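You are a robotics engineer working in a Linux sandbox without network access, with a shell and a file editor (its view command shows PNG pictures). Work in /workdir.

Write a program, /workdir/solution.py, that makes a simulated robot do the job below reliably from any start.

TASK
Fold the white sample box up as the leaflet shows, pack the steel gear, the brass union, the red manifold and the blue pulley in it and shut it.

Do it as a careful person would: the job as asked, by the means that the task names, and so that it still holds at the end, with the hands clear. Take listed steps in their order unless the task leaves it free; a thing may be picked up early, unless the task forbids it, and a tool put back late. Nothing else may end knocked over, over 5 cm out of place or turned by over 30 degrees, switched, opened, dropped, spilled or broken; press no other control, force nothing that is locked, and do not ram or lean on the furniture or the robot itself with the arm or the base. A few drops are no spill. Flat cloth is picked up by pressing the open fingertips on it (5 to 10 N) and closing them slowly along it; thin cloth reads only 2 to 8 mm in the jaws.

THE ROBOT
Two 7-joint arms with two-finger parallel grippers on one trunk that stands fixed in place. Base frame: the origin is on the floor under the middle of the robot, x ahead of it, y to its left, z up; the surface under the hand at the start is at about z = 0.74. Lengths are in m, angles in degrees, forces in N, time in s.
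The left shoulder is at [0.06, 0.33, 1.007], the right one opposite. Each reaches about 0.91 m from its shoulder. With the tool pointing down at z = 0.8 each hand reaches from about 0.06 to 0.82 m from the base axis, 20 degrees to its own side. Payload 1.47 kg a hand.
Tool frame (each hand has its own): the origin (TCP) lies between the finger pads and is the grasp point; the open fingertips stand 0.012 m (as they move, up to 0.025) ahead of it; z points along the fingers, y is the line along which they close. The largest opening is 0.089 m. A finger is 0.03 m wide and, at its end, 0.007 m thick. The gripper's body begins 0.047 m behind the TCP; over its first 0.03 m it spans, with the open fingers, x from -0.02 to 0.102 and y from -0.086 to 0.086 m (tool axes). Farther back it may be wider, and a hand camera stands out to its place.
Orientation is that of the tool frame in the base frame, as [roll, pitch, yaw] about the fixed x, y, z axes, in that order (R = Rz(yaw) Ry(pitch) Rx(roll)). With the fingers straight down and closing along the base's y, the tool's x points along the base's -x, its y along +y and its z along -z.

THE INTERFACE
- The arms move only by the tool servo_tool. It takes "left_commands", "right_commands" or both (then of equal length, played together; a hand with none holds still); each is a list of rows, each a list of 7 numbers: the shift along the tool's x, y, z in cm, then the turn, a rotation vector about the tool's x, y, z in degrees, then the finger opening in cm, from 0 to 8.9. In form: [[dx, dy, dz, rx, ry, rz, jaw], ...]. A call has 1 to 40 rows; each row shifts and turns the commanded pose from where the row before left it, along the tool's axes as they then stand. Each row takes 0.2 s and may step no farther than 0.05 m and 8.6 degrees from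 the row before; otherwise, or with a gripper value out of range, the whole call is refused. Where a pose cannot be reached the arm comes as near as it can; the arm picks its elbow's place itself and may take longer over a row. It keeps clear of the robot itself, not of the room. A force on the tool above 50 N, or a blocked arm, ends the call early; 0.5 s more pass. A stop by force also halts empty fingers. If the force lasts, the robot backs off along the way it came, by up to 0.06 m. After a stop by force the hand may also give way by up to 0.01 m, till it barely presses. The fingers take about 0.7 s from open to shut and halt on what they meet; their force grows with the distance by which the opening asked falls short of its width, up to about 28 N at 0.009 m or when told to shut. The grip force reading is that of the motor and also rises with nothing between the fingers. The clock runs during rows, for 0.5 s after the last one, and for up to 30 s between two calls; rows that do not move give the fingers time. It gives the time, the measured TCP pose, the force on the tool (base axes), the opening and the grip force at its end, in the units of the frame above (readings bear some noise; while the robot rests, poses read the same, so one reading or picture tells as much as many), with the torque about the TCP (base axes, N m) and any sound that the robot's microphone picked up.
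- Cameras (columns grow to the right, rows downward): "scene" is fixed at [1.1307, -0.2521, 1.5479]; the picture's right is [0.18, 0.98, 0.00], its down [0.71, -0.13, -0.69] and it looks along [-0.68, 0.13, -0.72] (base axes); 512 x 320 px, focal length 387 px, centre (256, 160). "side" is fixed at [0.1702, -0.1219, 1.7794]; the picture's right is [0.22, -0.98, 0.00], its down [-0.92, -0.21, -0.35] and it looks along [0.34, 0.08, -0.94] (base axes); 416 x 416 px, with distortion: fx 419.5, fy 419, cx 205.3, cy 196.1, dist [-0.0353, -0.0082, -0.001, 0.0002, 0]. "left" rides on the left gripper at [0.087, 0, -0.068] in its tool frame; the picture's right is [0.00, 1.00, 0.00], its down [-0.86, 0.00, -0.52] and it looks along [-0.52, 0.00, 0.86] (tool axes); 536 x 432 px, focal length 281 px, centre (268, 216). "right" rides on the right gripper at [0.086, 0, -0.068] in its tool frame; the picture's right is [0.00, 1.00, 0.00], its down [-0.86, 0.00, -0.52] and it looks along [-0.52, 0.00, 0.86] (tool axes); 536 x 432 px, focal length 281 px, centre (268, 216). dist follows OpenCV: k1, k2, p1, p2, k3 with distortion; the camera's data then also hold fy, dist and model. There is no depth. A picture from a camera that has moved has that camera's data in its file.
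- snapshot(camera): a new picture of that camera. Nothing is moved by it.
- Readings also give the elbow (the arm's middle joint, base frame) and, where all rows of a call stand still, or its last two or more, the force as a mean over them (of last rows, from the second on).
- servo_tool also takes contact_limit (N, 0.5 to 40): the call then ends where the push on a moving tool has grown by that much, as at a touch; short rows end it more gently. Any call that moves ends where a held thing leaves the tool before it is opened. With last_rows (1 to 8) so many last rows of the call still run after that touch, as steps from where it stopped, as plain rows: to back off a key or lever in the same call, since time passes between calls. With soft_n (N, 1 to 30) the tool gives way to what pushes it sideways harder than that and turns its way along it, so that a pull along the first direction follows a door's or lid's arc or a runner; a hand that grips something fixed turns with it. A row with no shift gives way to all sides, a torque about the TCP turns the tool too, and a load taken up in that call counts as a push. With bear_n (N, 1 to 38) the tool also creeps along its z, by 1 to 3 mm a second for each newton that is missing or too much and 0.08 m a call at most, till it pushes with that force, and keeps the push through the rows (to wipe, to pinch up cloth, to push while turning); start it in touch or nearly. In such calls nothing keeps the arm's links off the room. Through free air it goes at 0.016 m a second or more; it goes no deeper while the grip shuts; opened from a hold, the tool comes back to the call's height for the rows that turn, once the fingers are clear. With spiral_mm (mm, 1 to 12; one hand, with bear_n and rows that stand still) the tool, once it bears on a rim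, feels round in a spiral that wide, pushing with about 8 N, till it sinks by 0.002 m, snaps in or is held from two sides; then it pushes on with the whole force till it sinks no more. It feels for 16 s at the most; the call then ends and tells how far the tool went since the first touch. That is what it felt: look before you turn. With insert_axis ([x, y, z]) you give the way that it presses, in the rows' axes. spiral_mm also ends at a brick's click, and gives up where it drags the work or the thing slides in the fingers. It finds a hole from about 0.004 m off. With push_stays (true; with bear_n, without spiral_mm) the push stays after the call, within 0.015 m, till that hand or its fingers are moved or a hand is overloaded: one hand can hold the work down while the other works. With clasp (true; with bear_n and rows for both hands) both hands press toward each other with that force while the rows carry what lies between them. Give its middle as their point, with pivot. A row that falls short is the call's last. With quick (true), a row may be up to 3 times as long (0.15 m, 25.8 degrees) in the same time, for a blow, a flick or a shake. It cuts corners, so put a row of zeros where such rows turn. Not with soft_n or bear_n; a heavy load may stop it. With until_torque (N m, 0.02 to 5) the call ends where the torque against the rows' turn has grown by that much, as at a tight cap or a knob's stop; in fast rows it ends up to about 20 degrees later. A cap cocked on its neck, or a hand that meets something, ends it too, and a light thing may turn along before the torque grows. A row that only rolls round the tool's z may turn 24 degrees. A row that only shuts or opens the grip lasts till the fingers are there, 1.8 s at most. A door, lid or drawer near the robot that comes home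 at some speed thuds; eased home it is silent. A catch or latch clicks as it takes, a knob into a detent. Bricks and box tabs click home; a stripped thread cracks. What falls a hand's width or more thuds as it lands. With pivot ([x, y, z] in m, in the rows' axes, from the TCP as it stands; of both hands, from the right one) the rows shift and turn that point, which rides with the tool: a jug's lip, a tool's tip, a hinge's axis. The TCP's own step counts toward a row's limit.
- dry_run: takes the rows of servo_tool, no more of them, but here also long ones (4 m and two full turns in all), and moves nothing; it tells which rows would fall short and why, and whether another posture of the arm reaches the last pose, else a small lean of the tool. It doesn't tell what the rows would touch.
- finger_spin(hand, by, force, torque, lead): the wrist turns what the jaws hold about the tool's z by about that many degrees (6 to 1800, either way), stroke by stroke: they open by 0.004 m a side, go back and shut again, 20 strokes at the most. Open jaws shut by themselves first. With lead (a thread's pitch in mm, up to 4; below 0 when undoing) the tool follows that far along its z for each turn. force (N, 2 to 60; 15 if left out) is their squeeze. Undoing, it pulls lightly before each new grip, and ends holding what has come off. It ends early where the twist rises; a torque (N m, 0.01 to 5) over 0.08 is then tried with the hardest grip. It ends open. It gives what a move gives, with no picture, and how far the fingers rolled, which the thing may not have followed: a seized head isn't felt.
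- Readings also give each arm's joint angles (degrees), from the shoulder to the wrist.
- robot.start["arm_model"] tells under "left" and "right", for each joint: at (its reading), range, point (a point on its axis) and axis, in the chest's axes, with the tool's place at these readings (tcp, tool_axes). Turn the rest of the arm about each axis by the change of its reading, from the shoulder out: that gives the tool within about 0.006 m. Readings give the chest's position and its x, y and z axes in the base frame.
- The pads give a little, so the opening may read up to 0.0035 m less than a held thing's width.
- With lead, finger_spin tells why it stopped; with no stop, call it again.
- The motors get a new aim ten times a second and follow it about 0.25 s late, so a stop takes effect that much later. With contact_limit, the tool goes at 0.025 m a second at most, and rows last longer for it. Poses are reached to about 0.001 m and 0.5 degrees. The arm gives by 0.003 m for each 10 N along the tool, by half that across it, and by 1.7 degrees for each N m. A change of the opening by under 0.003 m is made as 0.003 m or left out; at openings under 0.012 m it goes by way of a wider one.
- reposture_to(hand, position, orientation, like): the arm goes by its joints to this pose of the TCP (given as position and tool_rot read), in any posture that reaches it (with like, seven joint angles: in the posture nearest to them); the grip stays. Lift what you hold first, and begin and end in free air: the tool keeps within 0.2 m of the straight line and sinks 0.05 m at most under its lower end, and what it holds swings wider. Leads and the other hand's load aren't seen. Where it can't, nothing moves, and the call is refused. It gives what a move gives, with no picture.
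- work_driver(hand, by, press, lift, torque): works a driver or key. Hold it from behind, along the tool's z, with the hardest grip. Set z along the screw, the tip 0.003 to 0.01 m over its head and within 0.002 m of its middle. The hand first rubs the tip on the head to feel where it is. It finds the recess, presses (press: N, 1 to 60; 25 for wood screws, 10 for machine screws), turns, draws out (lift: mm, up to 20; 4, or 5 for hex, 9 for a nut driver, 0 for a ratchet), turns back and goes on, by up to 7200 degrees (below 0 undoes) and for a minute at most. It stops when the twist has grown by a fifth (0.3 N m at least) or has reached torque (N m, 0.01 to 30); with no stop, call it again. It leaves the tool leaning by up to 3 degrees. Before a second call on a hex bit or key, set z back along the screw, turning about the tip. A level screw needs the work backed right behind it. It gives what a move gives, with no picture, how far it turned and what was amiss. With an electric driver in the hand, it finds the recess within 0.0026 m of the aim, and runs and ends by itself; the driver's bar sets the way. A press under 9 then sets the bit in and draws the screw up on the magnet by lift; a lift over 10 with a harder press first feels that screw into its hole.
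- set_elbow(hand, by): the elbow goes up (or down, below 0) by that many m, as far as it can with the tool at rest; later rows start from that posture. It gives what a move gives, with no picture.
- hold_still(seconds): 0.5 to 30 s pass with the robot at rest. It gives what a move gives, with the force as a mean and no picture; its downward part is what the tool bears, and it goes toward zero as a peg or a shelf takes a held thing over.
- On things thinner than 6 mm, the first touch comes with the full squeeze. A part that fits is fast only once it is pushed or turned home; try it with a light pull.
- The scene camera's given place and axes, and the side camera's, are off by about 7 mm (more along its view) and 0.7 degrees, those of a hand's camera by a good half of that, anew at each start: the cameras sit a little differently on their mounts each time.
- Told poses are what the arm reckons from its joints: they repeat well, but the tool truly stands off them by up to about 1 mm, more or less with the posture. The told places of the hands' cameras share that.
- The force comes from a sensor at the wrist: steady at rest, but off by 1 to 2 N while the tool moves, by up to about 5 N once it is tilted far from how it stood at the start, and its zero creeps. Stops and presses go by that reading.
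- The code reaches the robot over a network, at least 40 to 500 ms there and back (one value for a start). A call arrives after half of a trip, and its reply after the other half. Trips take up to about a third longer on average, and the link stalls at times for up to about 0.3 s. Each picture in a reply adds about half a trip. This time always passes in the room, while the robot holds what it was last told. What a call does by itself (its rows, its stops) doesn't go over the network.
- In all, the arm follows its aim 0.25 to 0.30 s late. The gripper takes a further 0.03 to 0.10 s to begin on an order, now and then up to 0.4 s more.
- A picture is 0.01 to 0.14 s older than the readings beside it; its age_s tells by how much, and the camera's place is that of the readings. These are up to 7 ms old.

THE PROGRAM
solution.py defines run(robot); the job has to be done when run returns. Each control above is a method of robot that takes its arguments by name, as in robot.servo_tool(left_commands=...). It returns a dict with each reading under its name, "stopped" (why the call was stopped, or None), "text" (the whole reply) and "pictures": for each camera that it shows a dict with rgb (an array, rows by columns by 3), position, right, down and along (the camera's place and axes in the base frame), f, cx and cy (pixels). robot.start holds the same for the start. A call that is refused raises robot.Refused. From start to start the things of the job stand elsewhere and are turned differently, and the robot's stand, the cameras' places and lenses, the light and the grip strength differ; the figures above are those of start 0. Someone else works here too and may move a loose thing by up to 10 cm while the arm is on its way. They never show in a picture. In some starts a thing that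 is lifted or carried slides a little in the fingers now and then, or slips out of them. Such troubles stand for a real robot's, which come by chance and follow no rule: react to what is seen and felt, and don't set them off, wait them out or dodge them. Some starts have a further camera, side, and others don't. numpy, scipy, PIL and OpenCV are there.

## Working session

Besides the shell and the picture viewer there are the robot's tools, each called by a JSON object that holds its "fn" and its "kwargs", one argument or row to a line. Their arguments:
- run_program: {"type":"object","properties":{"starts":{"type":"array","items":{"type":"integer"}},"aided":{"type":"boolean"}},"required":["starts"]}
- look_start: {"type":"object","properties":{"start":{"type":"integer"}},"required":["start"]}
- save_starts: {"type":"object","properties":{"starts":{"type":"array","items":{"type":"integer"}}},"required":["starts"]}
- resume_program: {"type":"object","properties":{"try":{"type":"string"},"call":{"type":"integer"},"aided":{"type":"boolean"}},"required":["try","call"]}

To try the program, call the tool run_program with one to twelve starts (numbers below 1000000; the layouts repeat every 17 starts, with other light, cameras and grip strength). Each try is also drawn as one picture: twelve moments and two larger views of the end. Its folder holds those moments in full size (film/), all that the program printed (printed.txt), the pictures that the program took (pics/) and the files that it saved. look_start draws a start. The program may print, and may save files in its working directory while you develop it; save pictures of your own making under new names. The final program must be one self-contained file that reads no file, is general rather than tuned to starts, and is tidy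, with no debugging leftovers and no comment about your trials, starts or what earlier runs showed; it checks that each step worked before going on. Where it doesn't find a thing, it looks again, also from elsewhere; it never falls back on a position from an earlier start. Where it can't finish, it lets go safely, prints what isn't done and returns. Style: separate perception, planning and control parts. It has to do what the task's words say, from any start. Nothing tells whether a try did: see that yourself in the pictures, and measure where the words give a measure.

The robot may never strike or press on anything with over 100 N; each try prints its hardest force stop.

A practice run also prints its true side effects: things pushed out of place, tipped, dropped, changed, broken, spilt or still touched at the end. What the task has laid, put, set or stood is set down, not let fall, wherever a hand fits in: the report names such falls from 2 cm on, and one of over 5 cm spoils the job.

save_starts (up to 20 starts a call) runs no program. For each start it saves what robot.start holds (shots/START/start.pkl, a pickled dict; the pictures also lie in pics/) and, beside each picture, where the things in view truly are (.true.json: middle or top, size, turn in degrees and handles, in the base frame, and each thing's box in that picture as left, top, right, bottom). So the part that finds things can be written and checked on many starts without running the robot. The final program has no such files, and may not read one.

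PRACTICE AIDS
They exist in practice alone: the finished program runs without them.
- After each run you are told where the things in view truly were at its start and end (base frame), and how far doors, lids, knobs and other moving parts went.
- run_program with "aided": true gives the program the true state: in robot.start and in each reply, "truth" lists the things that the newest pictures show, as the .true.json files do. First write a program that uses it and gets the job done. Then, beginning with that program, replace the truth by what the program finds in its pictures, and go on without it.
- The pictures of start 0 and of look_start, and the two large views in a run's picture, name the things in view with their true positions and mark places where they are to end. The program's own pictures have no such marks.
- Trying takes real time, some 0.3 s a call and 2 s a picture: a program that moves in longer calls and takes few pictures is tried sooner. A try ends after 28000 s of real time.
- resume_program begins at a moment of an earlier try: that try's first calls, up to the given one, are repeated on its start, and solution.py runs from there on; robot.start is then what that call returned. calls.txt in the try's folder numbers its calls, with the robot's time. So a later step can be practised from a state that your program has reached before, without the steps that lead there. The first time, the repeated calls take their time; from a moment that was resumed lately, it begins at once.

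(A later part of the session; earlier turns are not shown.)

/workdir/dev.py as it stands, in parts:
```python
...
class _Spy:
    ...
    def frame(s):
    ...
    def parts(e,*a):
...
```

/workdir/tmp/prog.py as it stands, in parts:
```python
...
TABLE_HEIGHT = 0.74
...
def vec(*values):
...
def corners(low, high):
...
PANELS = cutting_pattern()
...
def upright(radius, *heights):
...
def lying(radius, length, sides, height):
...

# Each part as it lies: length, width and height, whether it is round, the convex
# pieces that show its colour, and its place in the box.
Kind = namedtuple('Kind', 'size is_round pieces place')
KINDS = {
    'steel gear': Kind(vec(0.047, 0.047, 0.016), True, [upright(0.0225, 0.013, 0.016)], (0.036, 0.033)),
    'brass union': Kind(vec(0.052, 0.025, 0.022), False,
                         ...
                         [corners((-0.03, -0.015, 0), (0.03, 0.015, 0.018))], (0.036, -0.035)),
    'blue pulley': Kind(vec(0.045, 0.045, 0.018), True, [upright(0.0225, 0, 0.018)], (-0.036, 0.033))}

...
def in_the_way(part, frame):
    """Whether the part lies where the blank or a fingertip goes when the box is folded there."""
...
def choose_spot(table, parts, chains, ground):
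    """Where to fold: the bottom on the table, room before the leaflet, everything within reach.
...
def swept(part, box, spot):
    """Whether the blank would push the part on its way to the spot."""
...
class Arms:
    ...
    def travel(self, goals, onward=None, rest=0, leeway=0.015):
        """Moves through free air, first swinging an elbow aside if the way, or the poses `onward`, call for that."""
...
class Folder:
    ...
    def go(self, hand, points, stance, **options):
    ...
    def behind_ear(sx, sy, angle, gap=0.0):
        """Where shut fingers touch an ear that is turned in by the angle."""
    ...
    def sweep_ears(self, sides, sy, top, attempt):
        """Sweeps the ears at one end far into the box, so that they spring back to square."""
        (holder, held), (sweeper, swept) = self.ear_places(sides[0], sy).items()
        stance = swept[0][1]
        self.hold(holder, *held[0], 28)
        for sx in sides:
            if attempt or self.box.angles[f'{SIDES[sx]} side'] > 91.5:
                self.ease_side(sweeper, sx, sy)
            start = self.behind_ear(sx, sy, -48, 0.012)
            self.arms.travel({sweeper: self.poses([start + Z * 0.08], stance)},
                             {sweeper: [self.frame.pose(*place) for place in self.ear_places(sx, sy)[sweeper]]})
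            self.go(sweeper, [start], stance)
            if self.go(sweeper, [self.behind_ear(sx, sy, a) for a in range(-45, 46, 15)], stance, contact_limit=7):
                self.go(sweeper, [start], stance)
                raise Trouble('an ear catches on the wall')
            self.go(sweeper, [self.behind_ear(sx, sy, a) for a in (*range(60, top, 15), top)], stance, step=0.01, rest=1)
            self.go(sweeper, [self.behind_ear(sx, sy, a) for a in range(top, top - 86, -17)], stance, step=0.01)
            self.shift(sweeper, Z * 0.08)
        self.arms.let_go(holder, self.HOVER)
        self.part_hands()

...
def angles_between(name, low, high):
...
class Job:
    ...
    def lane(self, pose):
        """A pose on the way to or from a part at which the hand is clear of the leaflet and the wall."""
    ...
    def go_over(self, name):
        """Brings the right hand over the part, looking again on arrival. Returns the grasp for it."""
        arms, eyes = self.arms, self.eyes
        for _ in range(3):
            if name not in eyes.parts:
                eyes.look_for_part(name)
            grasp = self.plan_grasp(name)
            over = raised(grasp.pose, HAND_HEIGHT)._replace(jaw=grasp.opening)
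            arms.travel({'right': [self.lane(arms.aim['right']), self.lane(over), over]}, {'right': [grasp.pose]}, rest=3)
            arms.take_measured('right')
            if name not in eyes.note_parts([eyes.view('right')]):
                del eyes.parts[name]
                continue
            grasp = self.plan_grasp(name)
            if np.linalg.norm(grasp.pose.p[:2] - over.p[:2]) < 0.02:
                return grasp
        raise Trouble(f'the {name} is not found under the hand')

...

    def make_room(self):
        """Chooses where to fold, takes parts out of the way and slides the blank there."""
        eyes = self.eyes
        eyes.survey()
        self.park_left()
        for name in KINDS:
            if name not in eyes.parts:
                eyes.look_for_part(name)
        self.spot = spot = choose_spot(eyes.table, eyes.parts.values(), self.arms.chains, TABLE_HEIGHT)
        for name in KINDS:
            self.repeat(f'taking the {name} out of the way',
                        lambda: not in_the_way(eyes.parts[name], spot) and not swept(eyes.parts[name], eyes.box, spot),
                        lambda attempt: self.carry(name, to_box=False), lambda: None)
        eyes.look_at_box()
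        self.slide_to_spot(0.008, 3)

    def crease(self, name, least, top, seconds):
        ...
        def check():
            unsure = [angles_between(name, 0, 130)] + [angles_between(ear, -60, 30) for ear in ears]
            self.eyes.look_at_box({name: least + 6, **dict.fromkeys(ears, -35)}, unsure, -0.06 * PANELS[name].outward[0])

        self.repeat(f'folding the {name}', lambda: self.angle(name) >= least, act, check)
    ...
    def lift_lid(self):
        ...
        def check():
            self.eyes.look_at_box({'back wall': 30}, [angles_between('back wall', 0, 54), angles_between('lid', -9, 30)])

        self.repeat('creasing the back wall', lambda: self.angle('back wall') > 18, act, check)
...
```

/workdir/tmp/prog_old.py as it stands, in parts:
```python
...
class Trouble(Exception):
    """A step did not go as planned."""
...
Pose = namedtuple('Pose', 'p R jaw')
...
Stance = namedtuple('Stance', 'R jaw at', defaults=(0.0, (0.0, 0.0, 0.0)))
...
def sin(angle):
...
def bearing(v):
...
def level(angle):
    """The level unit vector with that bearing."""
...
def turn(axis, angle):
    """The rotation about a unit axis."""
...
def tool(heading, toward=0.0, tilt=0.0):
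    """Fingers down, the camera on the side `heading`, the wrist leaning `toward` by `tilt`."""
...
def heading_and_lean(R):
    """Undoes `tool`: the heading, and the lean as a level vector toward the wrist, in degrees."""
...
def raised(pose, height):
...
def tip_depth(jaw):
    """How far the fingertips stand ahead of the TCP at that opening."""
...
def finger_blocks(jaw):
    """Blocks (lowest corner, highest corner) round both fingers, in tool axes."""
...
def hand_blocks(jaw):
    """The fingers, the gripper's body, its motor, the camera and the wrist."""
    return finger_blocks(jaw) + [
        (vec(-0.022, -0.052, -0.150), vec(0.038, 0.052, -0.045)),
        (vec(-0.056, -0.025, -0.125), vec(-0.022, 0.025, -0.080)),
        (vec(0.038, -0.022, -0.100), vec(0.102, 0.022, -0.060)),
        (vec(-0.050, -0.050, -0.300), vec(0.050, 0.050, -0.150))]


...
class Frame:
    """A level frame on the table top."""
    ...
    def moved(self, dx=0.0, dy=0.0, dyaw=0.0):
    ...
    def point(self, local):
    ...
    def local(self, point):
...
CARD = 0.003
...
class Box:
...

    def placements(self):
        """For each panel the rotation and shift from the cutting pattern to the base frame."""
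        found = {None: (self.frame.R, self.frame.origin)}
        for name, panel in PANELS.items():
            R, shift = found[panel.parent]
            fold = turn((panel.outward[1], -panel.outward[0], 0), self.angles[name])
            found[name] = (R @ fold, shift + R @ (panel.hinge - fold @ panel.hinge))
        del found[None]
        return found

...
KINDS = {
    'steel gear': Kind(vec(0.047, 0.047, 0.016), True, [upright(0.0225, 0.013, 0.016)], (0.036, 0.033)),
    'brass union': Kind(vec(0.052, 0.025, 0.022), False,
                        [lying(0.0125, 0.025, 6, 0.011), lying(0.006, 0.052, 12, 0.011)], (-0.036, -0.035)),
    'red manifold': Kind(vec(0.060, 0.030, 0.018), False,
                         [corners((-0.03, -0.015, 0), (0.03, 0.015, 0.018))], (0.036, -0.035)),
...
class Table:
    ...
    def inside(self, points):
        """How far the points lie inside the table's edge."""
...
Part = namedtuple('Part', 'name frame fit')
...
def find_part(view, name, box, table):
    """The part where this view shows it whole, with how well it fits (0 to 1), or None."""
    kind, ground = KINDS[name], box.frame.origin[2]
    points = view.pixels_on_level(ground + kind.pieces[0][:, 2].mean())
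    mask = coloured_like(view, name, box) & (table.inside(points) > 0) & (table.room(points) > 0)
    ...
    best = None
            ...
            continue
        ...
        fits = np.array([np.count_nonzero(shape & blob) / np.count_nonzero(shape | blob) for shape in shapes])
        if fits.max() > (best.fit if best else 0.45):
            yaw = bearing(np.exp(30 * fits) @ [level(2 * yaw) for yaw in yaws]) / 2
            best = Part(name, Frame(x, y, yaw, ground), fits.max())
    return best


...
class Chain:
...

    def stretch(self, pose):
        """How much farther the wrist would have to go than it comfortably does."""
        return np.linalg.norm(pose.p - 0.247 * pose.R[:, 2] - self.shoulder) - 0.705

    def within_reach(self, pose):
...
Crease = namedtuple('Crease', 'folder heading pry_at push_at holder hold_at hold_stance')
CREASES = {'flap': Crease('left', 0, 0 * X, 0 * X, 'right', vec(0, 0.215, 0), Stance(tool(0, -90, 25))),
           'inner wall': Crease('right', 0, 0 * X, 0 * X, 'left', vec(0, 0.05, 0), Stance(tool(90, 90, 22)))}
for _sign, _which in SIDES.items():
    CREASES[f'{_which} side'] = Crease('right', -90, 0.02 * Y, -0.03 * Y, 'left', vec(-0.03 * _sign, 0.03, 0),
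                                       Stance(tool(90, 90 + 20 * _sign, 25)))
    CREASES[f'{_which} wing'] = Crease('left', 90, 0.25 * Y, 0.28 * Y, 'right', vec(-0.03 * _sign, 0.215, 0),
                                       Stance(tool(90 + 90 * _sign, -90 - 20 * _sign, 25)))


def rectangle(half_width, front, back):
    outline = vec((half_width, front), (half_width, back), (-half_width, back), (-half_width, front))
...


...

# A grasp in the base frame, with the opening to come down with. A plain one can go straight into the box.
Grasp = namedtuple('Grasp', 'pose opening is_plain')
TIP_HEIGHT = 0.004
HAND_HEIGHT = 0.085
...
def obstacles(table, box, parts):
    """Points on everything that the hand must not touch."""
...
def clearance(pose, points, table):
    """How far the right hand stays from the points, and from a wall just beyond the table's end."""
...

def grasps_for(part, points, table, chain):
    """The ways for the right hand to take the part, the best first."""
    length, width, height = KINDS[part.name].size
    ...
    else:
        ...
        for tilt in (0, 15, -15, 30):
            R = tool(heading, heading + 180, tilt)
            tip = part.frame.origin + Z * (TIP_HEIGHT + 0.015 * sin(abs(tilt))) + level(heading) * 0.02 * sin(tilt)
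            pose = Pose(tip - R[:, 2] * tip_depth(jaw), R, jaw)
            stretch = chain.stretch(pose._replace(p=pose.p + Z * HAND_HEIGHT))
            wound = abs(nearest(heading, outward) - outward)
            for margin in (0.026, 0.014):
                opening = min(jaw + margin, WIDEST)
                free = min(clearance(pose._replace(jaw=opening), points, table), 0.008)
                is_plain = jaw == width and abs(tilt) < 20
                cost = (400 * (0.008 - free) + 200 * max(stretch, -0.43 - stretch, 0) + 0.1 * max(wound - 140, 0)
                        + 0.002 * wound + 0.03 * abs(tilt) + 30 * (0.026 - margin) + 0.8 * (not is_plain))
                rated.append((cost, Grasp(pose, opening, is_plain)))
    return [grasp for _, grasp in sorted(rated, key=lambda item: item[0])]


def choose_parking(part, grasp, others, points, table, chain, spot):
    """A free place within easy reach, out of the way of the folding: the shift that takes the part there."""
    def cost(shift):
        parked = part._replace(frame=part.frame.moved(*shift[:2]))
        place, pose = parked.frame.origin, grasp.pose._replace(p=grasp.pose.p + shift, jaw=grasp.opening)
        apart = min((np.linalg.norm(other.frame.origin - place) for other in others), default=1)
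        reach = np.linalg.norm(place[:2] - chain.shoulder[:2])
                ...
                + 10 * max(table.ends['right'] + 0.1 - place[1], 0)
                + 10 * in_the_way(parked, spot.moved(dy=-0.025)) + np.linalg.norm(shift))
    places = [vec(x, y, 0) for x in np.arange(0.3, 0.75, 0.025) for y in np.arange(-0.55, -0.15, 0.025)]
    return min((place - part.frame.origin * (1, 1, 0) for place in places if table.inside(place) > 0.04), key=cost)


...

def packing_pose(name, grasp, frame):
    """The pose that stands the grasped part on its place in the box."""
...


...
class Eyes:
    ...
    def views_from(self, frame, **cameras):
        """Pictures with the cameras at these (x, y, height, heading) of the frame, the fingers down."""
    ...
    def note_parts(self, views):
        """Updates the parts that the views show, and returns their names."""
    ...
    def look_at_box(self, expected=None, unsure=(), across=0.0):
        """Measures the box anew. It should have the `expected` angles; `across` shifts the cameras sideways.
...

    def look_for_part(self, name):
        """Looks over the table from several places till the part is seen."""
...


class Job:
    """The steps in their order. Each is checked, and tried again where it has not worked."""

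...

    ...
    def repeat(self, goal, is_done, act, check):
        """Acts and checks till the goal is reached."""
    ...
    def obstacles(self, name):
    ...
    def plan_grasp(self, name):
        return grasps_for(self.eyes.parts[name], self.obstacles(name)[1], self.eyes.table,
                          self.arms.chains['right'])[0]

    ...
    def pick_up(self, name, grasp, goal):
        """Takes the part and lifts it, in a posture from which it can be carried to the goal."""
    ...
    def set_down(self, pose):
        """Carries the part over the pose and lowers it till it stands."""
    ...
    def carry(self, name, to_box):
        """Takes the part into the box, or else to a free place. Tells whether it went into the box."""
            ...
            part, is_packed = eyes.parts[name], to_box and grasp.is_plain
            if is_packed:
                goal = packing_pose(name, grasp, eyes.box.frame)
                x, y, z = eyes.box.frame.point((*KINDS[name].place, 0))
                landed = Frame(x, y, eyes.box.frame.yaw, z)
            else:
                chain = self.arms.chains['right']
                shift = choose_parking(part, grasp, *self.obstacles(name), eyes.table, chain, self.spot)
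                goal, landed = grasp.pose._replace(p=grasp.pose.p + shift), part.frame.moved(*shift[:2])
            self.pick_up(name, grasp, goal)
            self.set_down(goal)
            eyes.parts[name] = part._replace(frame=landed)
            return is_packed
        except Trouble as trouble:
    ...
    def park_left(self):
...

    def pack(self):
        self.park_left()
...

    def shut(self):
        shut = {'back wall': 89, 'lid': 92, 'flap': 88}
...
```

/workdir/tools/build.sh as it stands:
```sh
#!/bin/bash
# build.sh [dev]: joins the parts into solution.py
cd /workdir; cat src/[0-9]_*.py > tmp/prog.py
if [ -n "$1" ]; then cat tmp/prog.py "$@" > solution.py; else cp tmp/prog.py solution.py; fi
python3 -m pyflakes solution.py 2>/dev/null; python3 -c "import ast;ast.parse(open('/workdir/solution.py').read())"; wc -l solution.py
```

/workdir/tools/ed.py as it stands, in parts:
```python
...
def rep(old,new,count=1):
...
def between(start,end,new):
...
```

View /workdir/tmp/v.png

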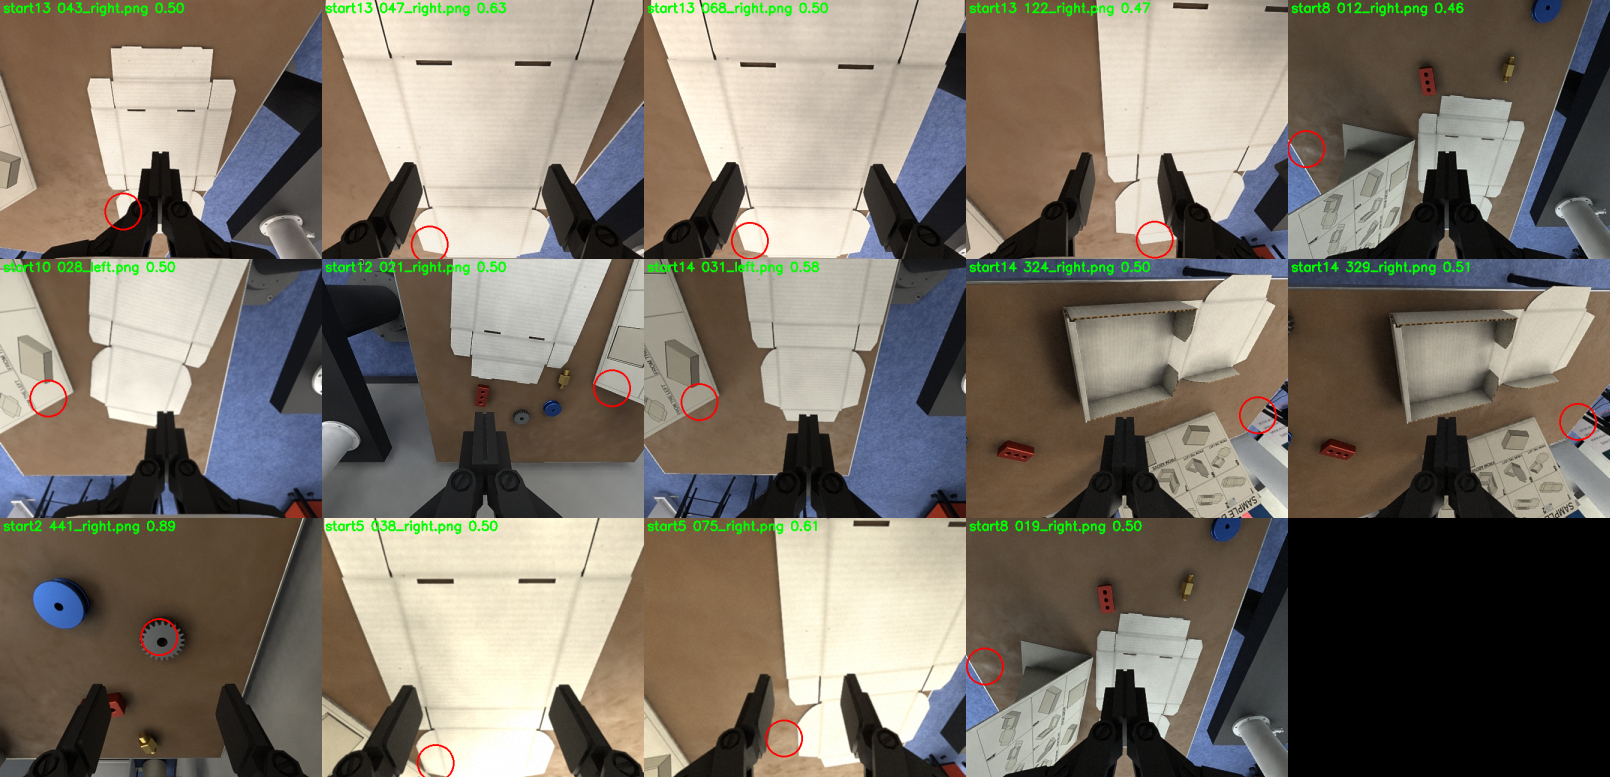

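```bash
cd /workdir; cat tools/ed.py; cat > tmp/e7.py <<'EOF'
from ed import *
rep('''# Each part as it lies: length, width and height, whether it is round, the convex
# pieces that show its colour, and its place in the box.
Kind = namedtuple('Kind', 'size is_round pieces place')''','''# Each part as it lies: length, width and height, whether it is round, its place in the box, the convex
# pieces that show its colour, and how well a patch of that colour has to fit them.
Kind = namedtuple('Kind', 'size is_round place pieces least_fit')''')
between("    'steel gear': Kind(", "(-0.036, 0.033))}", '''    'steel gear': Kind(vec(0.047, 0.047, 0.016), True, (0.036, 0.033), [upright(0.0225, 0.013, 0.016)], 0.72),
    'brass union': Kind(vec(0.052, 0.025, 0.022), False, (-0.036, -0.035),
                        [lying(0.0125, 0.025, 6, 0.011), lying(0.006, 0.052, 12, 0.011)], 0.45),
    'red manifold': Kind(vec(0.060, 0.030, 0.018), False, (0.036, -0.035),
                         [corners((-0.03, -0.015, 0), (0.03, 0.015, 0.018))], 0.45),
    'blue pulley': Kind(vec(0.045, 0.045, 0.018), True, (-0.036, 0.033), [upright(0.0225, 0, 0.018)], 0.45)}''')
EOF
```

```text
import glob
def rep(old,new,count=1):
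    hits=[(f,open(f).read()) for f in sorted(glob.glob('/workdir/src/*.py'))]
    hits=[(f,s) for f,s in hits if old in s]
    assert len(hits)==1 and (count==0 or hits[0][1].count(old)==count),(len(hits),[s.count(old) for f,s in hits],old[:80])
    f,s=hits[0]; open(f,'w').write(s.replace(old,new))
def between(start,end,new):
    hits=[(f,open(f).read()) for f in sorted(glob.glob('/workdir/src/*.py'))]
    hits=[(f,s) for f,s in hits if start in s]
    assert len(hits)==1 and hits[0][1].count(start)==1,(len(hits),start)
    f,s=hits[0]; i=s.index(start); j=s.index(end,i+len(start)) if end else len(s); open(f,'w').write(s[:i]+new+s[j:])
```

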